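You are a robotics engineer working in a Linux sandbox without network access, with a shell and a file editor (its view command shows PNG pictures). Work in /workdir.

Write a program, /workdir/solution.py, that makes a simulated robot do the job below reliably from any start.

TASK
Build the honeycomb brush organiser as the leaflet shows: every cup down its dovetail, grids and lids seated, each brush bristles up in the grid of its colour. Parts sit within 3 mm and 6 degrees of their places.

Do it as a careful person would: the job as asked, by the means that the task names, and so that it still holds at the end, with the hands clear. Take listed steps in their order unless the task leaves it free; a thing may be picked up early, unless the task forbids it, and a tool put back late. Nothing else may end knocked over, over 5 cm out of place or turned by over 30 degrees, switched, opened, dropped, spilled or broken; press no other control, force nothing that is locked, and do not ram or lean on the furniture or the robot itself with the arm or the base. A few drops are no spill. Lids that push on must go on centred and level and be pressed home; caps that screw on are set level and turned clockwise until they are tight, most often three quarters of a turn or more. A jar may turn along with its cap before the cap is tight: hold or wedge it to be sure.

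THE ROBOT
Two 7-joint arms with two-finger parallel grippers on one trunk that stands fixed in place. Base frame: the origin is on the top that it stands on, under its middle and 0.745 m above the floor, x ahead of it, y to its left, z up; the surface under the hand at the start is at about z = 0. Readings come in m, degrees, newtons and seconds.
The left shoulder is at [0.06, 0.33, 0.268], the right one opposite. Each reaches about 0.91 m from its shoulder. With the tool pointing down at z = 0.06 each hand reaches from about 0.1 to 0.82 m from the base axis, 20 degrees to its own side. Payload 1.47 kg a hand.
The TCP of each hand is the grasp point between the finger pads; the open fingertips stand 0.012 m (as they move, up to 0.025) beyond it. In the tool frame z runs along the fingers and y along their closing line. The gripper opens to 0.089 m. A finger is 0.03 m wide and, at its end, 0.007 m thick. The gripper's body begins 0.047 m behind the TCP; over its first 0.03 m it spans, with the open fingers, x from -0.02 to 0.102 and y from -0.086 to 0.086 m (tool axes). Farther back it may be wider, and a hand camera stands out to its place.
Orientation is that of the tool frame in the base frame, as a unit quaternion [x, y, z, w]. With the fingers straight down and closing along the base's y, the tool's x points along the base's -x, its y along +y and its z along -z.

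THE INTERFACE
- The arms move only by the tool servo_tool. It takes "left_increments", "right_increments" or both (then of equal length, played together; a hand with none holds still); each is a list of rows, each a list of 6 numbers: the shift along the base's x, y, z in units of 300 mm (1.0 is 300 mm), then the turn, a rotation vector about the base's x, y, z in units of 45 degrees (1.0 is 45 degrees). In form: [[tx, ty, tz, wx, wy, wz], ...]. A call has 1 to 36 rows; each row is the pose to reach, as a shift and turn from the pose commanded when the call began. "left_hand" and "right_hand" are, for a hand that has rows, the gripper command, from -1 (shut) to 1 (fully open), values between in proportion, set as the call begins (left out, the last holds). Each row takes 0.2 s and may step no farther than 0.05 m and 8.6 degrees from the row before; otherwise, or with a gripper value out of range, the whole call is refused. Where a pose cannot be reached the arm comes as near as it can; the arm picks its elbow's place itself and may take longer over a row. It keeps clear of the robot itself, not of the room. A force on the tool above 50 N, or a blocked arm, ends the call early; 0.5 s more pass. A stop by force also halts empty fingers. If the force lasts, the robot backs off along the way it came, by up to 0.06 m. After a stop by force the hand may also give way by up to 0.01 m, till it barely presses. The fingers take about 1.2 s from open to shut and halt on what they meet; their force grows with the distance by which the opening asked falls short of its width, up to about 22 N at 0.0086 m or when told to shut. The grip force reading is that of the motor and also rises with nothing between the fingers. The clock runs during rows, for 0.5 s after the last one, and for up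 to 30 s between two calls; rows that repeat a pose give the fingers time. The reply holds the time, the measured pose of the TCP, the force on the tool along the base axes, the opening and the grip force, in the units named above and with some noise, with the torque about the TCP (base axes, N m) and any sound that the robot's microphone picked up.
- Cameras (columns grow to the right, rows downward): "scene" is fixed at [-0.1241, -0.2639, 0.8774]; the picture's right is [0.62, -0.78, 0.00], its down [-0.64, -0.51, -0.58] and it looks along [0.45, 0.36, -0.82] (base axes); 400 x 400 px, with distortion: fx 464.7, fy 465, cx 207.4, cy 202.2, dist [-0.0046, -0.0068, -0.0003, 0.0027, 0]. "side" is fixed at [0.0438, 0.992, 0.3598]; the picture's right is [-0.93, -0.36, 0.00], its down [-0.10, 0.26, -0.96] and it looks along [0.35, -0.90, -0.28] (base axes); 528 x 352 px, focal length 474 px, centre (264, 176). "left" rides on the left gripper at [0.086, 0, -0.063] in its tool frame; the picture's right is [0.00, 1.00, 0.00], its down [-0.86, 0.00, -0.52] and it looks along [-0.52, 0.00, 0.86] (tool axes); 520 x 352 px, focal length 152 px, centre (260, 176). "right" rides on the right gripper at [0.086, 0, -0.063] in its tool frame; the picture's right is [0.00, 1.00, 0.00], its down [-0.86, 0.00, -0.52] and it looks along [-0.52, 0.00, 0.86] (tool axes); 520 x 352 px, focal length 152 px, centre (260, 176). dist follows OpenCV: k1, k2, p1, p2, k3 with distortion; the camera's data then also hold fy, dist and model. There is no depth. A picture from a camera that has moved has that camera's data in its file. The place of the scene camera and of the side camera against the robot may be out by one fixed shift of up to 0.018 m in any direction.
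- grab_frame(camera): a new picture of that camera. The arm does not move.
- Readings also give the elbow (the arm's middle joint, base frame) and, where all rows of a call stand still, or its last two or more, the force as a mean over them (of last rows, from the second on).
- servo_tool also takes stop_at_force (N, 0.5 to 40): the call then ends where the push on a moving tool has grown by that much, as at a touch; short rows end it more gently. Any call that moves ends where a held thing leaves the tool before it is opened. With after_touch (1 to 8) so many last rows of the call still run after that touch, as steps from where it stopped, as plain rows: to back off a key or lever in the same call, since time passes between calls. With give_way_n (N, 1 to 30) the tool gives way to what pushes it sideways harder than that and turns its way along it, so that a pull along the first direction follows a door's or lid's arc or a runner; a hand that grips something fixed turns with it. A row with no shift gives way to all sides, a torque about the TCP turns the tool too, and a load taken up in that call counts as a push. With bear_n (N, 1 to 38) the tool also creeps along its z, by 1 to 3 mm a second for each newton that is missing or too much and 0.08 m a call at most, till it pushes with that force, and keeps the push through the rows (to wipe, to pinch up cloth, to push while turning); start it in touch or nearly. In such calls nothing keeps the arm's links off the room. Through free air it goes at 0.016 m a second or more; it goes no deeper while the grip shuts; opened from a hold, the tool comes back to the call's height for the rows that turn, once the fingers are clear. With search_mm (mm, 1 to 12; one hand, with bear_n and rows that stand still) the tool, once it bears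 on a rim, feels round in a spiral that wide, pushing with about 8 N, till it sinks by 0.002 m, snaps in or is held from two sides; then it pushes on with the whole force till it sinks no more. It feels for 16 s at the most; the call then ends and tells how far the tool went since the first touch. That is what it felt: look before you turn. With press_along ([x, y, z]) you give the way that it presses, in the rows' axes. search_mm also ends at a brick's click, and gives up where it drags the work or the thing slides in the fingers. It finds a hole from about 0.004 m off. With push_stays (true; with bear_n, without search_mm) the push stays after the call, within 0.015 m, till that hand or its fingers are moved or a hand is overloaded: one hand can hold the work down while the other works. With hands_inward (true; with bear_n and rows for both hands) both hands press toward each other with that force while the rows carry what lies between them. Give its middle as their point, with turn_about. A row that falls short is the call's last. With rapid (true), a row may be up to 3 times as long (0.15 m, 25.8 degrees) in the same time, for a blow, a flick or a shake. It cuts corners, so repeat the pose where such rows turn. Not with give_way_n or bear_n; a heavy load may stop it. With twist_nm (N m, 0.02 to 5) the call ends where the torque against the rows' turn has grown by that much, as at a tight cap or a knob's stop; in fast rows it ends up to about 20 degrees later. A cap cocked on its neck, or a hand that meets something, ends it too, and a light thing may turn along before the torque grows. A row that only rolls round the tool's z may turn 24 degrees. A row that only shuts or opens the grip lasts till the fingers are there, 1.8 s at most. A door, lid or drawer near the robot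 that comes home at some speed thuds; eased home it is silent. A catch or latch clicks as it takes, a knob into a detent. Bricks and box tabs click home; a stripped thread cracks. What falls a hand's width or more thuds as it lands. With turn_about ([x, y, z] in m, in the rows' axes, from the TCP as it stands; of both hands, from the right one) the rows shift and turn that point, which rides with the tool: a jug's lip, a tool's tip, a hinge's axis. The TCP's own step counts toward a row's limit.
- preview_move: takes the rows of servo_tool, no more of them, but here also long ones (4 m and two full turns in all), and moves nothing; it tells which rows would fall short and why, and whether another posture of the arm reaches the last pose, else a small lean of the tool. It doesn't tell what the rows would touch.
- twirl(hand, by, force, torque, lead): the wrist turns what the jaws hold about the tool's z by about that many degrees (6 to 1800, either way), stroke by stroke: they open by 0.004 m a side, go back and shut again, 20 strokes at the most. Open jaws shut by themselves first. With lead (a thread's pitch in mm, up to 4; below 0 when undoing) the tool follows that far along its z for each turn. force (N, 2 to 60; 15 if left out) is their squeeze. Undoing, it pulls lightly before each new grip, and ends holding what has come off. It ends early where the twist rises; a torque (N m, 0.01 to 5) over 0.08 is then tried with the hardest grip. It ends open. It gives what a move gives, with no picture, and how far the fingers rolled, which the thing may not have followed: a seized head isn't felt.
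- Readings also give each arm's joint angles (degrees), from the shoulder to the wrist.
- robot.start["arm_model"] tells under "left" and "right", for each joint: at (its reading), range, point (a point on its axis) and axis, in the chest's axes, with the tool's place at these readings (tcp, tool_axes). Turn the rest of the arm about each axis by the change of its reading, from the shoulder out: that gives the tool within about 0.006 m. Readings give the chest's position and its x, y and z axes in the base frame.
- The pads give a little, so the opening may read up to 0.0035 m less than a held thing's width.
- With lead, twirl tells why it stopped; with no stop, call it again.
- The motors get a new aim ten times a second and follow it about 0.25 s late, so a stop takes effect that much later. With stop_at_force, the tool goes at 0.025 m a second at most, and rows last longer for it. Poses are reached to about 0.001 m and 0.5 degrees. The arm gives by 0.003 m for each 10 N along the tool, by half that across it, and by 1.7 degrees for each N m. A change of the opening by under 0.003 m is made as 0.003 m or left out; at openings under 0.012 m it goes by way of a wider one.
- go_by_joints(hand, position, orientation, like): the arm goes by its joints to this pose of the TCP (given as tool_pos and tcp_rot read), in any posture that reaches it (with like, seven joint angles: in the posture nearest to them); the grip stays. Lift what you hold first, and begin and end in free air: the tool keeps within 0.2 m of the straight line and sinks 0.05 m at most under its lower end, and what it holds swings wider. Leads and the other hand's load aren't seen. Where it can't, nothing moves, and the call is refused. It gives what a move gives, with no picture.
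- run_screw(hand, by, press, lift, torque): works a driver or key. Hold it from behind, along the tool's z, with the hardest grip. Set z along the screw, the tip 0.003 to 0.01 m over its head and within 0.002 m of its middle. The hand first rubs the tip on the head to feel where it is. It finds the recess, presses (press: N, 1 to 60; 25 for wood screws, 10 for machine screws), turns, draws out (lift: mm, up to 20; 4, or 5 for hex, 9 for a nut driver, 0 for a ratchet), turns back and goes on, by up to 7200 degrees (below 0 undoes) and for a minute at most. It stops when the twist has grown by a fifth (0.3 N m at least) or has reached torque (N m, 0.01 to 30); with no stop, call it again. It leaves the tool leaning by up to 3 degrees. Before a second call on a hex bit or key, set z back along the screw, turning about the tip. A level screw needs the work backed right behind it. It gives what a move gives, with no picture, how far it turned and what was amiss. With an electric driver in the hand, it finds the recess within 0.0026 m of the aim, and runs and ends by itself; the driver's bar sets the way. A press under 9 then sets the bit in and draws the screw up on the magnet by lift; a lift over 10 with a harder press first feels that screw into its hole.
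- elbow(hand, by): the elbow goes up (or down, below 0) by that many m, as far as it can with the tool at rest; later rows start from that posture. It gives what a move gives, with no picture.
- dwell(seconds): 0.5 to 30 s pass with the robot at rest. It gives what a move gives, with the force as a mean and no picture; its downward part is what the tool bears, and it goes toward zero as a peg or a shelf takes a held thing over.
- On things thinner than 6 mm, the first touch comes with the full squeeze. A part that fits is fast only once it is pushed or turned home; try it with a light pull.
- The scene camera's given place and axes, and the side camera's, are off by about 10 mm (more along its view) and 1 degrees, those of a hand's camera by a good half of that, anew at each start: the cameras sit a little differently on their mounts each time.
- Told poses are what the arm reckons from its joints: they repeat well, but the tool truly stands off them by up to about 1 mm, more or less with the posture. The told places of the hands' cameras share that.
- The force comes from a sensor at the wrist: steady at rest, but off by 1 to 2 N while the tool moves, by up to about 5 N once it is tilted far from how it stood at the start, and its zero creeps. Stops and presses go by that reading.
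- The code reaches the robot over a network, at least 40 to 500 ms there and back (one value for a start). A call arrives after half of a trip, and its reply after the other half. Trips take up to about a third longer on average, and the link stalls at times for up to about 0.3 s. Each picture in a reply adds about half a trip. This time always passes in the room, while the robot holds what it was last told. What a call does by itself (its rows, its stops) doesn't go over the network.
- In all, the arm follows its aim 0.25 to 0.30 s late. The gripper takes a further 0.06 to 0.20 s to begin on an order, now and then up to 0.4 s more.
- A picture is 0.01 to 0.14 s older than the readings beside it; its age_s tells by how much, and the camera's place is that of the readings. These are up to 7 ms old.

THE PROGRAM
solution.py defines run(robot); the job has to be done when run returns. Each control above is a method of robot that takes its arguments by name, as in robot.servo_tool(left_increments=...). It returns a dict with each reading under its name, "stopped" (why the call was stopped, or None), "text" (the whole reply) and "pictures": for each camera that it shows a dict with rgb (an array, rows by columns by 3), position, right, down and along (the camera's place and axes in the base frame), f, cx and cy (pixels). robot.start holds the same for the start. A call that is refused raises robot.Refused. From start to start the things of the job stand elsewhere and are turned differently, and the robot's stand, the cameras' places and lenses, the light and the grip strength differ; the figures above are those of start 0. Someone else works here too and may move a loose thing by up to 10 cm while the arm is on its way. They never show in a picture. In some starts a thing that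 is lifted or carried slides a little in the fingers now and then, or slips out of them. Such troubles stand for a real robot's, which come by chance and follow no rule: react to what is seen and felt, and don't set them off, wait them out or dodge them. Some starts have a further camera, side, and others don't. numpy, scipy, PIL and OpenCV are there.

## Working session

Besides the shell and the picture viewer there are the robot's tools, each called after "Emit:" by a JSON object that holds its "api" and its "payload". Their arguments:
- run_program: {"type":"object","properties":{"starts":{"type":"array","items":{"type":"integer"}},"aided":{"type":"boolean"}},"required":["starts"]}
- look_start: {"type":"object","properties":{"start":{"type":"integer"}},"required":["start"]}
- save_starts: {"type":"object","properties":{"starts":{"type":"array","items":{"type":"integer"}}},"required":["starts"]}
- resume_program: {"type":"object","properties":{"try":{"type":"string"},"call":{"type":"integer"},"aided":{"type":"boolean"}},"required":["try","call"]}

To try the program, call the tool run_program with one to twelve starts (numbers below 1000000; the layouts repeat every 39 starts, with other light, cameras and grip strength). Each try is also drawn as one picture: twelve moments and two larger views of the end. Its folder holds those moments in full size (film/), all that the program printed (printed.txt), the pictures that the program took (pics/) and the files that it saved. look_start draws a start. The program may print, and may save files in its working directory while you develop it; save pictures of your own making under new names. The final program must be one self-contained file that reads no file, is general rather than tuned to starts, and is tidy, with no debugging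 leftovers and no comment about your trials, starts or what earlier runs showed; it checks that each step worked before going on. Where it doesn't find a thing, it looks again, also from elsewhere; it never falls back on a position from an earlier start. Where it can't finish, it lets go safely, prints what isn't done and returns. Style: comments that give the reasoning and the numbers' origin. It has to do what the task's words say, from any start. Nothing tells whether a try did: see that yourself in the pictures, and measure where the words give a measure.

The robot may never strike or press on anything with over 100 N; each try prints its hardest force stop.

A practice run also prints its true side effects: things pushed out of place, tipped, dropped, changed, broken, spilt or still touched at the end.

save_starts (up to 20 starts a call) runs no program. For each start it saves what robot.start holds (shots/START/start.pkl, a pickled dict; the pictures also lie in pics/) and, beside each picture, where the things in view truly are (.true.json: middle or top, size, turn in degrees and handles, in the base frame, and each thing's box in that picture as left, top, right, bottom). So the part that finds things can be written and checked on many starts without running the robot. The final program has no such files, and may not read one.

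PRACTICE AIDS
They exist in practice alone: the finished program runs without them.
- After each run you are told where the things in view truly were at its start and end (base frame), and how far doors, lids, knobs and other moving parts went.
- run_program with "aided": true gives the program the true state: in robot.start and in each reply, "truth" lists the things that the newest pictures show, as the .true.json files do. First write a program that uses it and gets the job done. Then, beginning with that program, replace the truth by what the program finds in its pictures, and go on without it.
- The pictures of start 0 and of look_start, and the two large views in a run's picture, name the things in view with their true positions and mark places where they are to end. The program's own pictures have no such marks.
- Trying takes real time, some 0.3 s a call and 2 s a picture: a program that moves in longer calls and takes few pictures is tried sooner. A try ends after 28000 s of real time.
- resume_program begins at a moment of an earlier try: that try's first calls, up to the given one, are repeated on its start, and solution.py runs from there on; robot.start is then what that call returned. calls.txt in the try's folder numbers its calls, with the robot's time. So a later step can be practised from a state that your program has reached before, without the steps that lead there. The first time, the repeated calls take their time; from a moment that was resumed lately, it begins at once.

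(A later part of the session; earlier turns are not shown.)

View /workdir/v/a.png

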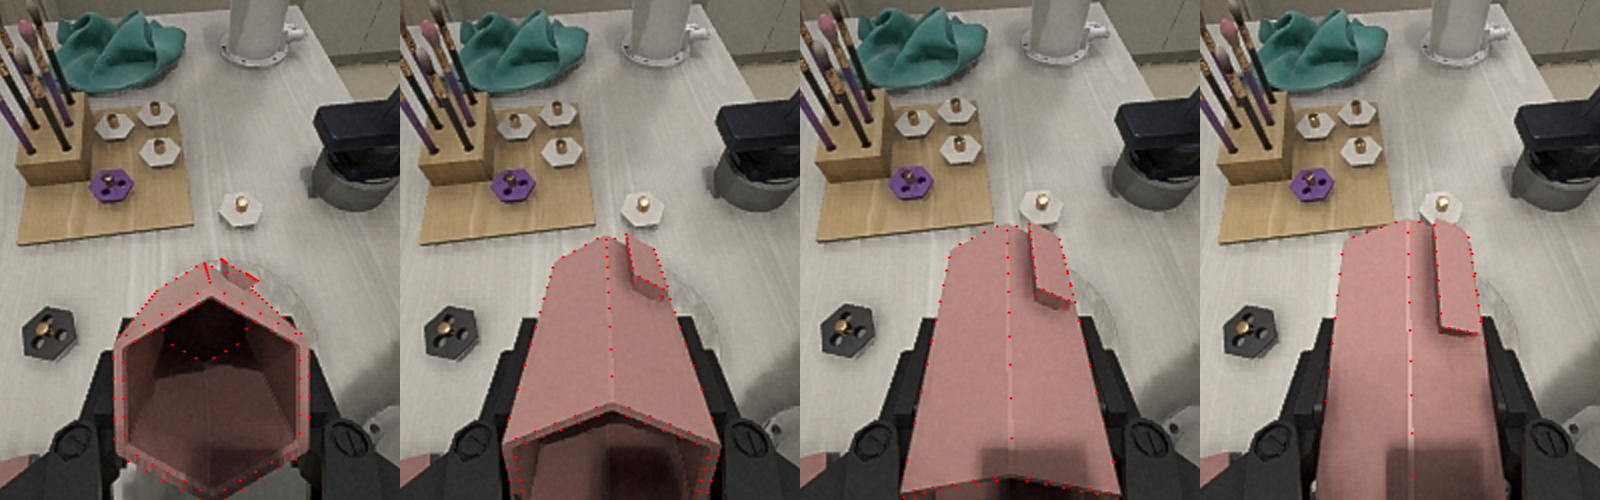

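```bash
cd /workdir && wc -l src/*.py && cat src/a_geometry.py src/b_shapes.py
```

```text
   106 src/a_geometry.py
   312 src/b_shapes.py
   275 src/c_vision.py
   169 src/d_arm.py
   309 src/e_finding.py
   168 src/f_world.py
   370 src/g_planner.py
   668 src/h_job.py
  2377 total
import contextlib
import copy
import itertools

import cv2
import numpy as np
from scipy import ndimage, optimize, spatial
from scipy.sparse import csgraph
from scipy.spatial.transform import Rotation

# ----------------------------------------------------------------------------
# Poses: 4 x 4 matrices, lengths in metres, angles in degrees.
# ----------------------------------------------------------------------------
UP = np.array([0.0, 0.0, 1.0])


def wrap(angle, period=360.0):
    return (angle + period / 2) % period - period / 2


def unit(vector):
    return np.asarray(vector, float) / max(np.linalg.norm(vector), 1e-12)


def heading(angle):
    return np.array([np.cos(np.radians(angle)), np.sin(np.radians(angle)), 0.0])


def bearing(vector):
    return np.degrees(np.arctan2(vector[1], vector[0]))


def angle_between(a, b):
    return np.degrees(np.arccos(np.clip(unit(a) @ unit(b), -1, 1)))


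def rotation(rotvec):
    return cv2.Rodrigues(np.radians(np.asarray(rotvec, float)))[0]


def rotvec_of(matrix):
    return Rotation.from_matrix(matrix[:3, :3]).as_rotvec(degrees=True)


def pose(place=(0, 0, 0), turn=None):
    matrix = np.eye(4)
    matrix[:3, 3] = place
    if turn is not None:
        matrix[:3, :3] = turn
    return matrix


def shift(x=0.0, y=0.0, z=0.0):
    return pose((x, y, z))


def spin(x=0.0, y=0.0, z=0.0):
    return pose(turn=rotation((x, y, z)))


def nudge(six):
    """A small motion: three shifts in millimetres, then a rotation vector."""
    return pose(np.asarray(six[:3]) / 1000, rotation(six[3:6]))


def lifted(matrix, height):
    return shift(z=height) @ matrix


def inverse(matrix):
    return np.linalg.inv(matrix)


def apply(matrix, points):
    return np.asarray(points) @ matrix[:3, :3].T + matrix[:3, 3]


def gap_between(a, b):
    """Distance and angle from one pose to another."""
    cosine = (np.trace(a[:3, :3].T @ b[:3, :3]) - 1) / 2
    return np.linalg.norm(a[:3, 3] - b[:3, 3]), np.degrees(np.arccos(np.clip(cosine, -1, 1)))


def turn_onto(a, b):
    """The shortest rotation that takes direction a to direction b."""
    axis = np.cross(a, b)
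    if np.linalg.norm(axis) < 1e-9:
        axis = np.cross(a, [0.6, 0.8, 0.0] if abs(unit(a)[2]) > 0.5 else UP)
    return rotation(unit(axis) * angle_between(a, b))


def tilt_of(matrix):
    return angle_between(matrix[:3, 2], UP)


def lies(matrix):
    return 40 < tilt_of(matrix) < 140


def yaw_of(matrix):
    """The heading of a thing's x axis once the thing is stood upright."""
    return bearing(turn_onto(matrix[:3, 2], UP) @ matrix[:3, 0])


def upright(place, yaw):
    return pose(place, rotation((0, 0, yaw)))


# ----------------------------------------------------------------------------
# Shapes. The sizes are the kit's, measured on its parts. Every part has its
# origin in the middle of its foot and z upward; a cup has its rail on +x.
# ----------------------------------------------------------------------------
FLAT = 0.0255           # half the width across flats of cup, lid, grid and hub
MOUTH = 0.023           # the same inside a cup
CUP_HEIGHT = {"tall": 0.092, "medium": 0.070, "low": 0.048}
CUP_FLOOR = 0.003
PLATE_TOP, HUB_TOP = 0.012, 0.072
SEAT_RADIUS = 0.0529    # hub axis to cup axis, in the middle of the dovetail's 1.3 mm of play
PLUG, LID_TOP, KNOB_TOP = 0.009, 0.012, 0.027
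KNOB_RADIUS = {"lid": 0.0075, "black grid": 0.006, "purple grid": 0.006}
HOLE_RING, HOLE_RADIUS = 0.0131, 0.0063
HOLE_ANGLES = (30, 150, 270)
BRUSH_LENGTH = 0.160
HANDLE, FERRULE_WIDTH = 0.0046, 0.010     # the handle's radius; what the jaws read on the ferrule
HEAD_RADIUS = {"black brush": 0.0055, "purple brush": 0.008}
BOARD_TOP, RACK_TOP = 0.008, 0.050
COLOUR = {"tall": "pink", "medium": "tan", "low": "green", "lid": "white", "black grid": "dark grey",
          "purple grid": "purple", "black brush": "black", "purple brush": "purple"}
CUPS, COVERS, BRUSHES = tuple(CUP_HEIGHT), tuple(KNOB_RADIUS), tuple(HEAD_RADIUS)


def polygon(radius, corners, first=0.0):
    return np.array([heading(first + 360 * k / corners)[:2] for k in range(corners)]) * radius


def hexagon(flat):
    return polygon(flat / np.cos(np.pi / 6), 6, 30)


def rectangle(x0, x1, y0, y1):
    return np.array([(x0, y0), (x1, y0), (x1, y1), (x0, y1)])


def turned(outline, angle):
    return np.asarray(outline) @ rotation((0, 0, angle))[:2, :2].T


def sides(outline):
    return zip(outline, np.roll(outline, -1, axis=0))


class Shape:
    """A thing as the program knows it.

    marks:  points on its edges, each with the edge's direction and a weight
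    rods:   cones about z, whose outline depends on where they are seen from
    solids: convex bodies, as planes, that hide what lies behind them
    skin:   points on its surface that the hand has to keep clear of
    paint:  for each of its colours, points that show that colour from all round
    """

    def __init__(self):
        self.marks, self.rods, self.solids, self.skin, self.paint = [], [], [], [], {}

    def line(self, a, b, count, weight=1.0):
        a, b = np.array(a, float), np.array(b, float)
        for share in (np.arange(count) + 0.75) / (count + 0.5):
            self.marks.append([*(a + (b - a) * share), *unit(b - a), weight])

    def ring(self, outline, z, count, weight=1.0):
        for a, b in sides(outline):
            self.line([*a, z], [*b, z], count, weight)

    def circle(self, radius, z, count, weight=1.0, middle=(0, 0, 0)):
        for angle in np.arange(count) * 360 / count:
            self.marks.append([*(heading(angle) * radius + middle + UP * z), *heading(angle + 90), weight])

    def posts(self, outline, z0, z1, count, weight=1.0):
        for corner in outline:
            self.line([*corner, z0], [*corner, z1], count, weight)

    def solid(self, outline, z0, z1):
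        planes = [[0, 0, 1, -z1], [0, 0, -1, z0]]
        for a, b in sides(np.asarray(outline, float)):
            normal = unit([b[1] - a[1], a[0] - b[0]])
            normal *= np.sign(normal @ (a - np.mean(outline, axis=0)))
            planes.append([*normal, 0, -normal @ a])
        self.solids.append(planes)

    def wall(self, outline, z0, z1, step=0.004):
        for a, b in sides(np.asarray(outline, float)):
            for point in np.linspace(a, b, int(np.linalg.norm(b - a) / step) + 1, endpoint=False):
                self.skin += [[*point, z] for z in np.linspace(z0, z1, int((z1 - z0) / step) + 2)]

    def done(self):
        most = max((len(planes) for planes in self.solids), default=1)
        self.solids = np.array([p + p[:1] * (most - len(p)) for p in self.solids], np.float32).reshape(-1, most, 4)
        self.solids[..., 3] += 1e-4     # shrunk a hair, so that no edge is hidden by its own body
        self.marks = np.array(self.marks, float).reshape(-1, 7)
        self.skin = np.array(self.skin, float).reshape(-1, 3)
        cloud = np.vstack([self.skin, self.marks[:, :3]])
        self.middle = (cloud.min(axis=0) + cloud.max(axis=0)) / 2
        self.reach = np.linalg.norm(cloud - self.middle, axis=1).max()
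        return self

    def edges(self, eye):
        """The marks, with those of the rods' outlines as seen from eye."""
        found = [self.marks]
        for r0, z0, r1, z1, count, weight in self.rods:
            share = ((np.arange(count) + 0.75) / (count + 0.5))[:, None]
            slope = (r1 - r0) / (z1 - z0)
            cosine = (r0 + slope * (eye[2] - z0)) / max(np.hypot(*eye[:2]), 1e-6)
            for side in (1, -1) if abs(cosine) < 0.95 else ():
                out = heading(bearing(eye) + side * np.degrees(np.arccos(cosine)))
                a, b = out * r0 + UP * z0, out * r1 + UP * z1
                found.append(np.hstack([a + (b - a) * share, np.tile([*unit(b - a), weight], (count, 1))]))
        return np.vstack(found)

    def hides(self, eye, points):
        """Which lines of sight from eye to the points pass through the body."""
        planes = self.solids.transpose(1, 0, 2)
        start = (planes[..., :3] @ eye.astype(np.float32) + planes[..., 3])[..., None]
        end = planes[..., :3] @ points.T.astype(np.float32) + planes[..., 3:]
        with np.errstate(all="ignore"):
            crossing = start / (start - end)
        enters = np.where(start > 0, np.where(end > 0, 2, crossing), 0).max(axis=0)
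        leaves = np.where((start <= 0) & (end > 0), crossing, 1).min(axis=0)
        return (enters < leaves).any(axis=0)


class Compound:
    """Shapes, each with its pose, that are fitted as one."""

    def __init__(self, parts):
        self.parts, self.middle, self.reach = parts, np.zeros(3), 0.2

    def edges(self, eye):
        found = [(shape.edges(apply(inverse(place), eye)), place) for shape, place in self.parts]
        return np.vstack([np.hstack([apply(place, marks[:, :3]), marks[:, 3:6] @ place[:3, :3].T, marks[:, 6:]])
                          for marks, place in found])

    def hides(self, eye, points):
        return np.any([shape.hides(apply(inverse(place), eye), apply(inverse(place), points))
                       for shape, place in self.parts], axis=0)


def stand_shape():
    """A round plate and a hollow hub, whose corner posts form six dovetail slots."""
    shape = Shape()
    bore, back, mouth, root = 0.0163, 0.0199, 0.0062, 0.0101
    corner = FLAT * np.tan(np.pi / 6)
    slot = np.array([(FLAT, -corner), (FLAT, -mouth), (back, -root), (back, root), (FLAT, mouth), (FLAT, corner)])
    shape.ring(hexagon(bore), HUB_TOP, 5)
    shape.ring(hexagon(bore), PLATE_TOP, 2, 0.3)
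    shape.circle(0.09, PLATE_TOP - 0.001, 48, 0.3)
    shape.solid(polygon(0.088, 6), 0, PLATE_TOP - 0.002)
    for angle in range(0, 360, 60):
        face = turned(slot, angle)
        for a, b, count in zip(face, face[1:], (2, 1, 4, 1, 2)):
            shape.line([*a, HUB_TOP], [*b, HUB_TOP], count, 1.0 if count != 2 else 0.6)
        shape.posts(face[[1, 4]], PLATE_TOP, HUB_TOP, 4, 0.6)
        shape.solid(turned(rectangle(bore, back, -0.0113, 0.0113), angle), PLATE_TOP, HUB_TOP)
        shape.solid(np.vstack([face[3:], turned(slot[1:3], angle + 60)]), PLATE_TOP, HUB_TOP)
    shape.wall(hexagon(FLAT), PLATE_TOP, HUB_TOP)
    shape.wall(hexagon(bore), HUB_TOP - 0.001, HUB_TOP)
    for radius in (0.09, 0.075, 0.06, 0.045):
        shape.wall(polygon(radius, 24), PLATE_TOP - 0.001, PLATE_TOP, 0.01)
    return shape.done()


RAIL = np.array([(FLAT, -0.0044), (0.0317, -0.0078), (0.0317, 0.0078), (FLAT, 0.0044)])
RAIL_TOP = 0.042


def add_rail(shape):
    for a, b, count in zip(RAIL, RAIL[1:], (1, 4, 1)):
        shape.line([*a, RAIL_TOP], [*b, RAIL_TOP], count)
    shape.posts(RAIL[1:3], 0.002, RAIL_TOP, 7)
    shape.solid(RAIL, 0.002, RAIL_TOP)
    shape.wall(RAIL, 0.0, RAIL_TOP)
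    return shape


def cup_shape(kind):
    """A cup's body, alike from all six sides. A 1.5 mm chamfer runs round its foot."""
    shape, height = Shape(), CUP_HEIGHT[kind]
    shape.ring(hexagon(FLAT), height, 5)
    shape.ring(hexagon(MOUTH), height, 5)
    shape.ring(hexagon(FLAT), 0.0015, 4, 0.6)
    shape.ring(hexagon(MOUTH), CUP_FLOOR, 3, 0.5)
    shape.posts(hexagon(FLAT), 0.0015, height, int(height / 0.009))
    for angle in range(0, 360, 60):
        # The walls overlap at the corners, so that no line of sight slips through a seam.
        wall = [(MOUTH, -0.0161), (FLAT, -0.0147), (FLAT, 0.0147), (MOUTH, 0.0161)]
        shape.solid(turned(wall, angle), 0.0015, height)
    shape.solid(hexagon(MOUTH + 0.001), 0, CUP_FLOOR)
    shape.wall(hexagon(FLAT), 0, height)
    for flat in (0.021, 0.014, 0.007):      # no finger is to go into it
        shape.wall(hexagon(flat), height - 0.001, height)
    shape.paint[COLOUR[kind]] = np.array([(*point, z) for point in polygon(0.014, 3) for z in (0.012, height - 0.008)])
    return shape


def cover_shape(kind):
    """A lid or a grid: a plug, a plate and a round knob; a grid has three holes as well."""
    shape, knob = Shape(), KNOB_RADIUS[kind]
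    shape.ring(hexagon(FLAT - 0.0002), LID_TOP, 6)
    shape.ring(hexagon(FLAT - 0.0002), PLUG, 2, 0.3)
    shape.ring(hexagon(0.021), 0, 3, 0.4)
    shape.circle(knob - 0.0003, KNOB_TOP - 0.0003, 12, 0.7)
    shape.circle(knob, LID_TOP, 10, 0.7)
    shape.rods.append((knob, LID_TOP, knob, KNOB_TOP, 3, 0.7))
    for angle in HOLE_ANGLES if kind != "lid" else ():
        shape.circle(HOLE_RADIUS, LID_TOP, 10, 0.8, heading(angle) * HOLE_RING)
    shape.solid(hexagon(FLAT - 0.0002), PLUG, LID_TOP)
    shape.solid(hexagon(0.021), 0, PLUG)
    shape.solid(polygon(knob - 0.0004, 8), LID_TOP, KNOB_TOP - 0.0003)
    shape.wall(hexagon(FLAT), PLUG, LID_TOP)
    shape.wall(hexagon(0.015), LID_TOP - 0.001, LID_TOP)
    shape.wall(hexagon(0.022), 0, 0.001)
    shape.wall(polygon(knob, 10), LID_TOP, KNOB_TOP)
    shape.paint["warm"] = np.array([(0, 0, 0.018), (0, 0, 0.022)])
    shape.paint[COLOUR[kind]] = np.array([(*point, LID_TOP) for point in polygon(0.0195, 6)])
    return shape.done()


FERRULE = (0.112, 0.136)


def brush_shape(kind):
    """A handle with a tapered end, a copper ferrule and an egg-shaped head."""
    shape, head = Shape(), HEAD_RADIUS[kind]
    profile = [(0.0027, 0.002), (HANDLE, 0.023), (HANDLE, FERRULE[0]), (HANDLE, FERRULE[1]),
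               (head, 0.146), (0.9 * head, 0.153)]
    for ((r0, z0), (r1, z1)), count in zip(zip(profile, profile[1:]), (3, 12, 4, 2, 1)):
        shape.rods.append((r0, z0, r1, z1, count, 1.0))
        shape.solid(polygon(min(r0, r1) * 0.98, 6), z0, z1)
        shape.wall(polygon(max(r0, r1), 8), z0, z1, 0.005)
    for z in FERRULE:
        shape.circle(HANDLE, z, 10, 0.7)
    shape.wall(polygon(0.6 * head, 6), BRUSH_LENGTH - 0.001, BRUSH_LENGTH)
    shape.paint["copper"] = np.outer((0.119, 0.124, 0.129), UP)
    shape.paint[COLOUR[kind]] = np.outer((0.07, 0.08, 0.09, 0.1), UP)
    return shape.done()


def leaflet_shape():
    """An A3 board, printed with two rows of four panels. It faces -x."""
    shape, half, height = Shape(), 0.213, 0.305
    for y in (-half, -0.104, 0, 0.104, half):
        shape.line((0, y, 0), (0, y, 0.27), 14)
    for z in (0, 0.14, height):
        shape.line((0, -half, z), (0, half, z), 24)
    for angle in range(0, 360, 15):     # the disc of the view from above
        out, along = heading(angle), heading(angle + 90)
        shape.marks.append([0, 0.046 * out[0] - 0.155, 0.046 * out[1] + 0.064, 0, *along[:2], 1])
    shape.solid(rectangle(0, 0.02, -half, half), 0, height)
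    shape.skin = [(0, y, z) for y in np.linspace(-half, half, 72) for z in np.linspace(0, height, 52)]
    return shape.done()


def prism_shape(outline, z0, z1, step=0.01):
    """A plain obstacle."""
    shape = Shape()
    shape.solid(outline, z0, z1)
    middle = np.mean(outline, axis=0)
    shape.wall(outline, z0, z1, step)
    for share in (0.7, 0.4, 0.1):
        shape.wall(middle + (outline - middle) * share, z1 - 0.001, z1, step)
    return shape.done()


SHAPES = {"stand": stand_shape(), "leaflet": leaflet_shape()}
SHAPES.update({kind: add_rail(cup_shape(kind)).done() for kind in CUPS})
SHAPES.update({kind: cover_shape(kind) for kind in COVERS})
SHAPES.update({kind: brush_shape(kind) for kind in BRUSHES})
PLAIN_CUPS = {kind: cup_shape(kind).done() for kind in CUPS}
RAIL_ALONE = add_rail(Shape()).done()


# ----------------------------------------------------------------------------
# The gripper, in the tool frame.
# ----------------------------------------------------------------------------
FULL_OPENING = 0.089
MOUNT = pose((0.086, 0, -0.063), spin(y=-31.2)[:3, :3] @ spin(z=90)[:3, :3])    # the hand camera as told


def fingertip(gap):
    """How far the tips stand beyond the TCP: they swing on 55 mm links, from 12 mm (open) to 25 mm."""
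    return np.sqrt(0.055 ** 2 - (gap / 2 - 0.009) ** 2) - 0.030


def hand_boxes(gap):
    """The hand as boxes, each [low corner, high corner]. The first four are the fingers."""
    tip, y = fingertip(gap), gap / 2
    one_side = [[(-0.015, y, tip - 0.05), (0.015, y + 0.007, tip)],                      # pad
                [(-0.009, y + 0.007, tip - 0.05), (0.009, y + 0.013, tip - 0.009)],      # its backing
                [(-0.015, y + 0.002, -0.06), (0.015, y + 0.021, tip - 0.046)],           # inner link
                [(-0.009, y + 0.013, -0.06), (0.009, y + 0.034, tip - 0.040)],           # outer link
                [(-0.009, y + 0.030, -0.10), (0.009, y + 0.050, tip - 0.054)]]
    boxes = []
    for low, high in one_side:
        boxes += [[low, high], [(low[0], -high[1], low[2]), (high[0], -low[1], high[2])]]
    boxes += [[(-0.021, -0.05, -0.08), (0.021, 0.05, -0.047)],      # body, widening toward the wrist
              [(-0.038, -0.05, -0.25), (0.038, 0.05, -0.075)],
              [(-0.060, -0.025, -0.13), (-0.030, 0.025, -0.075)],   # box on its back
              [(0.030, -0.008, -0.125), (0.095, 0.008, -0.065)],    # camera bracket
              [(0.068, -0.020, -0.090), (0.112, 0.020, -0.045)]]    # camera
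    return np.array(boxes)


def hand_shape(gap):
    """What the hand hides from its own camera, with 1 mm to spare."""
    shape = Shape()
    for low, high in hand_boxes(gap)[:12] + np.array([-0.001, 0.001])[:, None]:
        shape.solid(rectangle(low[0], high[0], low[1], high[1]), low[2], high[2])
        shape.skin += [low, high]
    return shape.done()
```

```bash
cd /workdir && cat src/c_vision.py src/d_arm.py
```

```text
# ----------------------------------------------------------------------------
# Vision: a thing is found by laying its shape over the edges in the pictures.
# ----------------------------------------------------------------------------
# Colours against the table's white, in logarithms so that shade changes only the last trait:
# the range of hue (0 is red, 90 blue), of its strength, and of lightness.
ANY = (-180, 180)
PALETTE = {"pink": ((-35, 18), (0.13, 2), ANY), "tan": ((-75, -45), (0.1, 0.42), ANY),
           "green": ((-168, -95), (0.08, 2), ANY), "purple": ((15, 80), (0.18, 2), ANY),
           "copper": ((-66, -35), (0.3, 2), ANY), "warm": ((-75, -25), (0.12, 2), ANY),
           "white": (ANY, (0, 0.1), (-0.85, 2)), "dark grey": (ANY, (0, 0.2), (-4, -0.35)),
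           "black": (ANY, (0, 0.35), (-4, -0.8))}


def with_even_blur(rgb):
    """A picture smoothed against grain, or sharpened, to a blur of 0.75 pixels; lenses range from 0.3 to 1.1.

    Its own blur shows in how much a further one flattens its strongest edges.
    """
    rgb = np.float32(rgb)
    fine, coarse = (np.hypot(*np.gradient(cv2.GaussianBlur(rgb.mean(axis=2), (0, 0), blur))) for blur in (0.5, 1.5))
    crest = (coarse >= np.percentile(coarse, 98)) & (coarse >= 0.97 * ndimage.maximum_filter(coarse, 3))
    ratio = max(1.3, np.median(ndimage.maximum_filter(fine, 3)[crest] / (coarse[crest] + 1e-6)))
    excess = max(0, (1.5 ** 2 - (0.5 * ratio) ** 2) / (ratio ** 2 - 1)) - 0.75 ** 2
    soft = cv2.GaussianBlur(rgb, (0, 0), np.sqrt(abs(excess)) + 1e-3)
    return soft if excess < 0 else np.maximum(2 * rgb - soft, 0)


class View:
    """One picture of a hand camera."""

    def __init__(self, picture, arm):
        axes = np.array([picture["right"], picture["down"], picture["along"]]).T
        self.told = pose(picture["position"], Rotation.from_matrix(axes).as_matrix())
        self.tool = self.told @ inverse(MOUNT)
        self.arm, self.hand = arm, hand_shape(arm.gap)
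        self.rgb = np.ascontiguousarray(picture["rgb"], np.uint8)
        self.focal = float(picture["f"])
        self.centre = np.array([picture["cx"], picture["cy"]]) - 0.5   # pixel middles lie on whole numbers
        self.size = np.array(self.rgb.shape[1::-1])
        self.fields = {}

    @property
    def camera(self):
        return self.told @ self.arm.camera_error

    @property
    def tones(self):
        """The picture for finding edges; the root makes those in shade count like those in light."""
        return self.cached("tones", lambda: 16 * np.sqrt(with_even_blur(self.rgb) + 8))

    def cached(self, key, make):
        if key not in self.fields:
            self.fields[key] = make()
        return self.fields[key]

    def pixels(self, points):
        """Where points, given in the camera's frame, lie in the picture."""
        return points[..., :2] / np.maximum(points[..., 2:], 1e-3) * self.focal + self.centre

    def shows(self, points, others=()):
        """Which points of the room are in the picture, hidden neither by the hand nor by others."""
        camera = self.camera
        local = apply(inverse(camera), points)
        spots = self.pixels(local)
        clear = (local[:, 2] > 0.02) & np.all((spots > 3) & (spots < self.size - 4), axis=1)
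        for shape, place in [(self.hand, self.tool), *others]:
            if not clear.any():
                break
            back = inverse(place)
            eye, ends = apply(back, camera[:3, 3]), apply(back, points[clear])
            rays = ends - eye
            share = np.clip(rays @ (shape.middle - eye) / (rays * rays).sum(axis=1), 0, 1)
            if np.linalg.norm(eye + rays * share[:, None] - shape.middle, axis=1).min() < shape.reach:
                clear[clear] = ~shape.hides(eye, ends)
        return clear

    def tones_at(self, points):
        spots = self.pixels(apply(inverse(self.camera), points))
        return cv2.remap(self.tones, np.float32(spots[None]), None, cv2.INTER_LINEAR, borderMode=cv2.BORDER_REPLICATE)[0]

    def visible_edges(self, shape, place, others=()):
        marks = shape.edges(apply(inverse(place), self.camera[:3, 3]))
        return marks[self.shows(apply(place, marks[:, :3]), [(shape, place), *others])]

    def match(self, marks, to_camera, span):
        """Look across each mark, span pixels either way, for the picture's edge.

        Gives the edge's offset, how clear it is (0 to 1), the mark's weight, and how the
        offset changes with the twelve numbers of to_camera.
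        """
        points = apply(to_camera, marks[:, :3])
        spots = self.pixels(points)
        along = self.pixels(points + marks[:, 3:6] @ to_camera[:3, :3].T * 1e-3) - spots
        scale = np.linalg.norm(along, axis=1) + 1e-9
        along /= scale[:, None]
        across = along[:, ::-1] * (1, -1)
        steps = np.arange(-span - 1, span + 1.01, 0.5)
        line = spots[:, None] + across[:, None] * steps[:, None]
        profile = sum(cv2.remap(self.tones, (line + k * along[:, None]).astype(np.float32), None, cv2.INTER_CUBIC,
                                borderMode=cv2.BORDER_REPLICATE) for k in (-1, 0, 1)) / 3
        slope = np.linalg.norm(profile[:, 2:] - profile[:, :-2], axis=2)
        before, here, after = slope[:, :-2], slope[:, 1:-1], slope[:, 2:]
        offsets = steps[2:-2] + 0.25 * (after - before) / np.maximum(2 * here - before - after, 1e-6)
        # Grain alone gives slopes of about 2 a pixel; an edge counts half at 6.
        clarity = ((here >= before) & (here > after)) * here ** 2 / (here ** 2 + 6.0 ** 2)
        best = np.arange(len(marks)), (clarity * np.exp(-2 * (steps[2:-2] / span) ** 2)).argmax(axis=1)
        depth = np.maximum(points[:, 2:], 1e-3)
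        rate = np.hstack([across, -(across * points[:, :2]).sum(axis=1, keepdims=True) / depth]) * self.focal / depth
        rate = rate[:, :, None] * np.hstack([marks[:, :3], np.ones((len(marks), 1))])[:, None]
        # Marks are about 4 mm apart: those that crowd closer than 3 pixels share their weight.
        weight = marks[:, 6] * np.minimum(1, scale * 4 / 3)
        return np.where(clarity[best] > 0, offsets[best], 0), clarity[best], weight, rate.reshape(-1, 12)

    def edge_field(self, blur):
        """Edge directions, as doubled angles so that dark to light equals light to dark, spread by blur."""
        def make():
            dx, dy = (cv2.Sobel(self.tones, cv2.CV_32F, *order, scale=1 / 8) for order in ((1, 0), (0, 1)))
            power = (dx * dx + dy * dy).sum(axis=2) + 6.0 ** 2
            field = np.dstack([(dy * dy - dx * dx).sum(axis=2) / power, -2 * (dx * dy).sum(axis=2) / power])
            field = cv2.GaussianBlur(field * self.open_part()[..., None], (0, 0), blur)
            return np.dstack([field, self.open_part()])
        return self.cached(("edges", blur), make)

    def open_part(self):
        """1 where the picture shows the room and 0 where it shows the hand."""
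        def make():
            spots = np.dstack(np.meshgrid(np.arange(1.5, self.size[0], 4), np.arange(1.5, self.size[1], 4)))
            rays = np.dstack([(spots - self.centre) / self.focal, np.ones(spots.shape[:2])]).reshape(-1, 3)
            lens = MOUNT @ self.arm.camera_error
            hidden = self.hand.hides(lens[:3, 3], apply(lens, rays)).reshape(spots.shape[:2])
            hidden = ndimage.binary_dilation(hidden)
            return cv2.resize(np.float32(~hidden), tuple(self.size), interpolation=cv2.INTER_NEAREST)
        return self.cached("open", make)

    def painted(self, colour):
        """1 where the picture has a colour of the palette, -1 where it has not, 0 on the hand."""
        def classify():
            pixels = self.rgb[self.open_part() > 0][::7].astype(np.float32) + 1
            grey = pixels[pixels.max(axis=1) < 1.3 * pixels.min(axis=1)]
            grey = grey if len(grey) > 100 else pixels
            level = grey.sum(axis=1)
            white = np.median(grey[level >= np.percentile(level, 60)], axis=0)     # the table
            red, green, blue = cv2.split(np.log(cv2.GaussianBlur(self.rgb / white, (0, 0), 0.7) + 0.03))
            traits = (np.degrees(np.arctan2(blue - green, red - green)), np.hypot(blue - green, red - green),
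                      (red + green + blue) / 3)
            inside = {name: np.all([(low <= trait) & (trait <= high) for trait, (low, high) in zip(traits, bounds)],
                                   axis=0) for name, bounds in PALETTE.items()}
            return {name: np.int8((2 * mask - 1) * self.open_part()) for name, mask in inside.items()}
        return self.cached("palette", classify)[colour]

    def colour_votes(self, points, colour):
        """The same at points of the room, with 0 for those outside the picture."""
        spots = np.round(self.pixels(apply(inverse(self.camera), points))).astype(int)
        within = np.all((spots >= 0) & (spots < self.size), axis=-1)
        return self.painted(colour)[spots[..., 1] * within, spots[..., 0] * within] * within

    def nearness(self, points):
        """How much this view counts at the points: less and less beyond 0.2 m."""
        return np.float32(np.minimum(1, 0.2 / np.linalg.norm(points - self.camera[:3, 3], axis=-1)) ** 3)


class Fit:
    """How a shape lies over the pictures: its pose, the share of its visible edges that the
    pictures bear out, and how much of it was visible (in marks)."""

    def __init__(self, place, support, seen):
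        self.pose, self.support, self.seen = place, support, seen


def adjust(terms, slack, spans):
    """Least squares on the distances from marks to the pictures' edges.

    terms: (view, marks, function from the unknowns to the marks' frame in the camera's)
    slack: how far each unknown is expected to lie from 0
    spans: how many pixels far to look for edges, round by round
    """
    unknowns, steps = np.zeros(len(slack)), np.eye(len(slack)) * 0.01
    prior = np.diag(0.5 / np.square(slack))     # edges are good to about 0.7 pixels, as neighbours err alike
    terms = [term for term in terms if len(term[1])]
    for span in spans if terms else ():
        rows = []
        for view, marks, frame in terms:
            now = frame(unknowns)
            offset, clarity, weight, rate = view.match(marks, now, span)
            change = np.array([(frame(unknowns + step) - now)[:3].ravel() for step in steps]).T / 0.01
            rows.append(np.column_stack([offset, clarity * weight, rate @ change]))
        rows = np.vstack(rows)
        offset, weight, jacobian, move = rows[:, 0], rows[:, 1], rows[:, 2:], np.zeros(len(slack))
        for _ in range(4):
            robust = weight / (1 + ((offset - jacobian @ move) / (0.25 * span)) ** 2)
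            move = np.linalg.solve(jacobian.T @ (jacobian * robust[:, None]) + prior,
                                   jacobian.T @ (robust * offset) - prior @ unknowns)
        unknowns = unknowns + move
    return unknowns


def judge(shape, place, views, others=(), edges=None):
    borne = seen = 0.0
    for view in views:
        marks = view.visible_edges(shape, place, others) if edges is None else edges(view)
        if len(marks):
            offset, clarity, weight, _ = view.match(marks, inverse(view.camera) @ place, 2)
            borne += (weight * clarity * np.exp(-(offset / 0.8) ** 2)).sum()
            seen += weight.sum()
    return Fit(place, borne / max(seen, 1e-6), seen)


# Slack in millimetres and degrees along and about a thing's own axes.
FREE = (8, 8, 8, 10, 10, 10)
ON_TABLE = (8, 8, 0.01, 0.01, 0.01, 8)
WIDE, NARROW = (5, 4, 3, 2, 2, 1.5), (3, 2, 1.5, 1.5)


def refine(shape, place, views, others=(), slack=FREE, spans=WIDE, pivot=None):
    """Settle a rough pose onto the pictures' edges. The slack counts from pivot, a pose in the shape's frame."""
    pivot = shift(*shape.middle) if pivot is None else pivot
    start, back = place @ pivot, inverse(pivot)
    terms = [(view, view.visible_edges(shape, place, others),
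              lambda x, first=inverse(view.camera) @ start: first @ nudge(x) @ back) for view in views]
    return judge(shape, start @ nudge(adjust(terms, slack, spans)) @ back, views, others)


def sweep(view, marks, places, blur):
    """Lay marks, already turned, at many places of the room: the same marks at all, or its own at each.

    Gives for each place the agreement with the picture's edges and the weight of the marks in sight.
    """
    back, marks = np.float32(inverse(view.camera)), np.float32(marks)
    points, along = (marks[..., k:k + 3] @ back[:3, :3].T for k in (0, 3))
    origins = apply(back, np.float32(places))
    x, y, z = (origins[:, k, None] + points[..., k] for k in range(3))
    z = np.maximum(z, 1e-3)
    x, y = x / z, y / z
    dx, dy = along[..., 0] - x * along[..., 2], along[..., 1] - y * along[..., 2]
    centre = np.float32(view.centre)
    found = cv2.remap(view.edge_field(blur), x * view.focal + centre[0], y * view.focal + centre[1], cv2.INTER_LINEAR)
    agreement = (found[..., 0] * (dx * dx - dy * dy) + found[..., 1] * 2 * dx * dy) / (dx * dx + dy * dy + 1e-6)
    return (agreement * marks[..., 6]).sum(axis=1), (found[..., 2] * marks[..., 6]).sum(axis=1)


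def search(marks_for, turns, places, views, blur=1.5):
    """Try every turn at every place; give each place's best score and the turn that has it.

    marks_for(view, turn) gives the marks to try, about the point that is to lie at the place.
    Views count the more the nearer they are and the more of the marks they show.
    """
    scores = np.zeros((len(turns), len(places)), np.float32)
    nearness = [view.nearness(places) for view in views]
    for row, turn in zip(scores, turns):
        total = np.full(len(places), 2.0, np.float32)     # keeps a few stray marks from scoring high
        for view, near in zip(views, nearness):
            marks = marks_for(view, turn)
            if len(marks) and near.max() > 0.05:
                marks = np.hstack([marks[:, :3] @ turn.T, marks[:, 3:6] @ turn.T, marks[:, 6:]])
                agreement, weight = sweep(view, marks, places, blur)
                row += agreement * near
                total += weight * near
        row /= total
    return scores.max(axis=0), scores.argmax(axis=0)


def lattice(low, high, step):
    axes = [np.linspace(a, b, int(round((b - a) / step)) + 1) for a, b in zip(low, high)]
    return np.array(np.meshgrid(*axes)).reshape(3, -1).T


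def peaks(scores, places, apart, most):
    """Indices of the best places that lie at least apart from each other."""
    scores, found = scores.copy(), []
    while len(found) < most and scores.max(initial=0) > 0:
        found.append(scores.argmax())
        scores[np.linalg.norm(places - places[found[-1]], axis=1) < apart] = 0
    return found


# ----------------------------------------------------------------------------
# The arms.
# ----------------------------------------------------------------------------
class Setback(Exception):
    """A step did not work; the job looks again and tries anew."""


class Unreachable(Setback):
    """The arm cannot get there in the posture chosen."""


def hand_pose(place, camera_side, pitch=0.0):
    """The tool pointing down, its camera toward the heading camera_side; pitch lifts the camera's side."""
    return pose(place, rotation((0, 0, camera_side)) @ rotation((180, 0, 0)) @ rotation((0, pitch, 0)))


def between(a, b, share):
    return pose(a[:3, 3] + (b[:3, 3] - a[:3, 3]) * share,
                rotation(rotvec_of(b[:3, :3] @ a[:3, :3].T) * share) @ a[:3, :3])


class Arm:
    def __init__(self, robot, name):
        self.robot, self.name = robot, name
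        model = robot.start["arm_model"][name]
        chest = pose(robot.start["chest position"], np.array(robot.start["chest axes"]).T)
        self.zero, self.limits = np.array(model["at"]), np.array(model["range"])
        self.points = apply(chest, model["point"])
        self.axes = np.array([unit(chest[:3, :3] @ axis) for axis in model["axis"]])
        self.home = chest @ pose(model["tcp"], Rotation.from_matrix(np.array(model["tool_axes"]).T).as_matrix())
        self.shoulder = self.points[0]
        self.camera_error = np.eye(4)
        self.held = self.grasp = None
        self.take(robot.start)
        self.aim = self.tool

    def take(self, reply):
        self.tool = pose(reply[self.name + "_tool_pos"], Rotation.from_quat(reply[self.name + "_tcp_rot"]).as_matrix())
        self.joints = np.array(reply[self.name + "_joint angles"], float)
        self.gap = reply[self.name + "_finger_gap"]
        self.force = np.array(reply[self.name + "_wrist_force"])
        return reply["stopped"]

    # Kinematics, used to choose postures and to foresee where the links pass.
    def forward(self, joints):
        """The tool's pose, and a point on each joint's axis with that axis."""
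        turn, offset, points, axes = np.eye(3), np.zeros(3), [], []
        for point, axis, angle in zip(self.points, self.axes, joints - self.zero):
            points.append(turn @ point + offset)
            axes.append(turn @ axis)
            turn = turn @ rotation(axis * angle)
            offset = points[-1] - turn @ point
        return pose(offset, turn) @ self.home, np.array(points), np.array(axes)

    def links(self, joints):
        """The tool's pose, and points along the middle of foot and upper arm, and of forearm and wrist."""
        tool, points, axes = self.forward(joints)
        forearm = points[4] + axes[4] * (axes[4] @ (points[3] - points[4]))
        return (tool, np.vstack([np.linspace(self.shoulder * (1, 1, 0), self.shoulder, 8), np.linspace(*points[1:3], 8)]),
                np.vstack([points[3], np.linspace(forearm, points[4], 8), tool[:3, 3] - np.outer((0.2, 0.25), tool[:3, 2])]))

    def solve(self, goal, joints):
        """Joint angles near the given ones that reach goal, with the third (the elbow's swing) kept."""
        joints, free = np.array(joints, float), [0, 1, 3, 4, 5, 6]
        for _ in range(25):
            tool, points, axes = self.forward(joints)
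            turn = cv2.Rodrigues(goal[:3, :3] @ tool[:3, :3].T)[0].ravel()
            error = np.concatenate([goal[:3, 3] - tool[:3, 3], 0.2 * turn])     # a radian counts as 0.2 m
            if np.linalg.norm(error) < 3e-4:
                return joints
            jacobian = np.vstack([np.cross(axes, tool[:3, 3] - points).T, 0.2 * axes.T])[:, free]
            step = np.degrees(jacobian.T @ np.linalg.solve(jacobian @ jacobian.T + 1e-5 * np.eye(6), error))
            joints[free] += step * min(1, 30 / np.abs(step).max())
        return None

    def allows(self, joints):
        return (joints is not None and np.all(joints > self.limits[:, 0] + 4) and np.all(joints < self.limits[:, 1] - 4)
                and joints[3] > 35)     # the elbow well short of straight

    @property
    def turned_over(self):
        return self.joints[5] < 0

    def postures(self, goal, over=False):
        """Postures that reach goal, elbow up first, then swung aside. With the wrist turned over,
        the arm reaches closest to its own foot."""
        wrist = goal[:3, 3] - 0.247 * goal[:3, 2] - self.shoulder
        if np.linalg.norm(wrist) > 0.72:
            return
        sense, out = np.sign(self.axes[0, 2]), bearing(wrist)
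        roll = -sense * (bearing(turn_onto(goal[:3, 2], -UP) @ goal[:3, 0]) - out)
        for swing in (45, -45, 20, -20) if over else (0, 25, -25, 55, -55):
            joints = self.solve(goal, [sense * out, -20, swing, 130, 180 * over, 70 - 140 * over, roll + 180 * over])
            if joints is not None and self.allows(wrap(joints)) and wrap(joints[5]) * (1 - 2 * over) > 12:
                yield wrap(joints)

    # Motion.
    def rows(self, poses):
        return [[*((p[:3, 3] - self.aim[:3, 3]) / 0.3), *(rotvec_of(p[:3, :3] @ self.aim[:3, :3].T) / 45)]
                for p in poses]

    def servo(self, poses, **options):
        try:
            stopped = self.take(self.robot.servo_tool(**{self.name + "_increments": self.rows(poses)}, **options))
        except self.robot.Refused as refusal:
            raise Setback("the %s hand's move was refused: %s" % (self.name, refusal))
        # After a stop, or short of its aim, the robot counts the next rows from about where the tool is.
        distance, angle = gap_between(self.tool, poses[-1])
        self.aim = self.tool if stopped or distance > 0.002 or angle > 1.5 else poses[-1]
        return stopped

    def line(self, goal, speed):
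        distance, angle = gap_between(self.aim, goal)
        count = int(np.clip(np.ceil(max(distance / (0.2 * speed), angle / 7)), 1, 35))
        return [between(self.aim, goal, k / count) for k in range(1, count + 1)]

    def glide(self, goal, speed=0.15):
        """Go straight through free air and come to rest."""
        for _ in range(3):
            if self.servo(self.line(goal, speed) + [goal]):
                raise Setback("the %s hand was stopped on its way" % self.name)
            if self.aim is goal:
                return
        raise Unreachable("the %s hand falls short of its goal" % self.name)

    def settle(self, goal):
        """Go to a goal close by, and make good what the tool rests off it."""
        for _ in range(2):
            if gap_between(self.tool, goal)[0] > 0.0004:
                self.aim = self.tool
                self.glide(goal, 0.03)

    def probe(self, goal, force, speed=0.025, **options):
        """Go straight until the push has grown by force. Gives the distance left to go."""
        start = self.aim
        if self.servo(self.line(goal, speed), stop_at_force=force, **options) and not options:
            # After a touch the next rows count from the line, as far along as the tool got.
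            way = goal[:3, 3] - start[:3, 3]
            self.aim = between(start, goal, (self.tool[:3, 3] - start[:3, 3]) @ way / (way @ way))
        return gap_between(self.tool, goal)[0]

    def can_follow(self, poses):
        return "would fall short" not in self.robot.preview_move(**{self.name + "_increments": self.rows(poses)})["text"]

    def swing(self, goal, joints, splits=2):
        """Go by the joints into a chosen posture; if the robot finds no way, in two halves."""
        try:
            reply = self.robot.go_by_joints(hand=self.name, position=goal[:3, 3].tolist(), like=joints.tolist(),
                                            orientation=Rotation.from_matrix(goal[:3, :3]).as_quat().tolist())
        except self.robot.Refused as refusal:
            if not splits:
                raise Unreachable("the %s arm cannot swing there: %s" % (self.name, refusal))
            halfway = (self.joints + joints) / 2
            self.swing(self.forward(halfway)[0], halfway, splits - 1)
            return self.swing(goal, joints, splits - 1)
        stopped = self.take(reply)
        self.aim = self.tool if stopped or gap_between(self.tool, goal)[0] > 0.003 else goal
        if stopped:
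            raise Setback("the %s arm was stopped in its swing" % self.name)

    def set_gap(self, width):
        self.servo([self.aim], **{self.name + "_hand": float(np.clip(2 * width / FULL_OPENING - 1, -1, 1))})

    def look(self):
        # The tool rests up to 1 mm off its aim. Counting the next rows from where it is cancels that.
        self.aim = self.tool
        return View(self.robot.grab_frame(camera=self.name)["pictures"][self.name], self)
```

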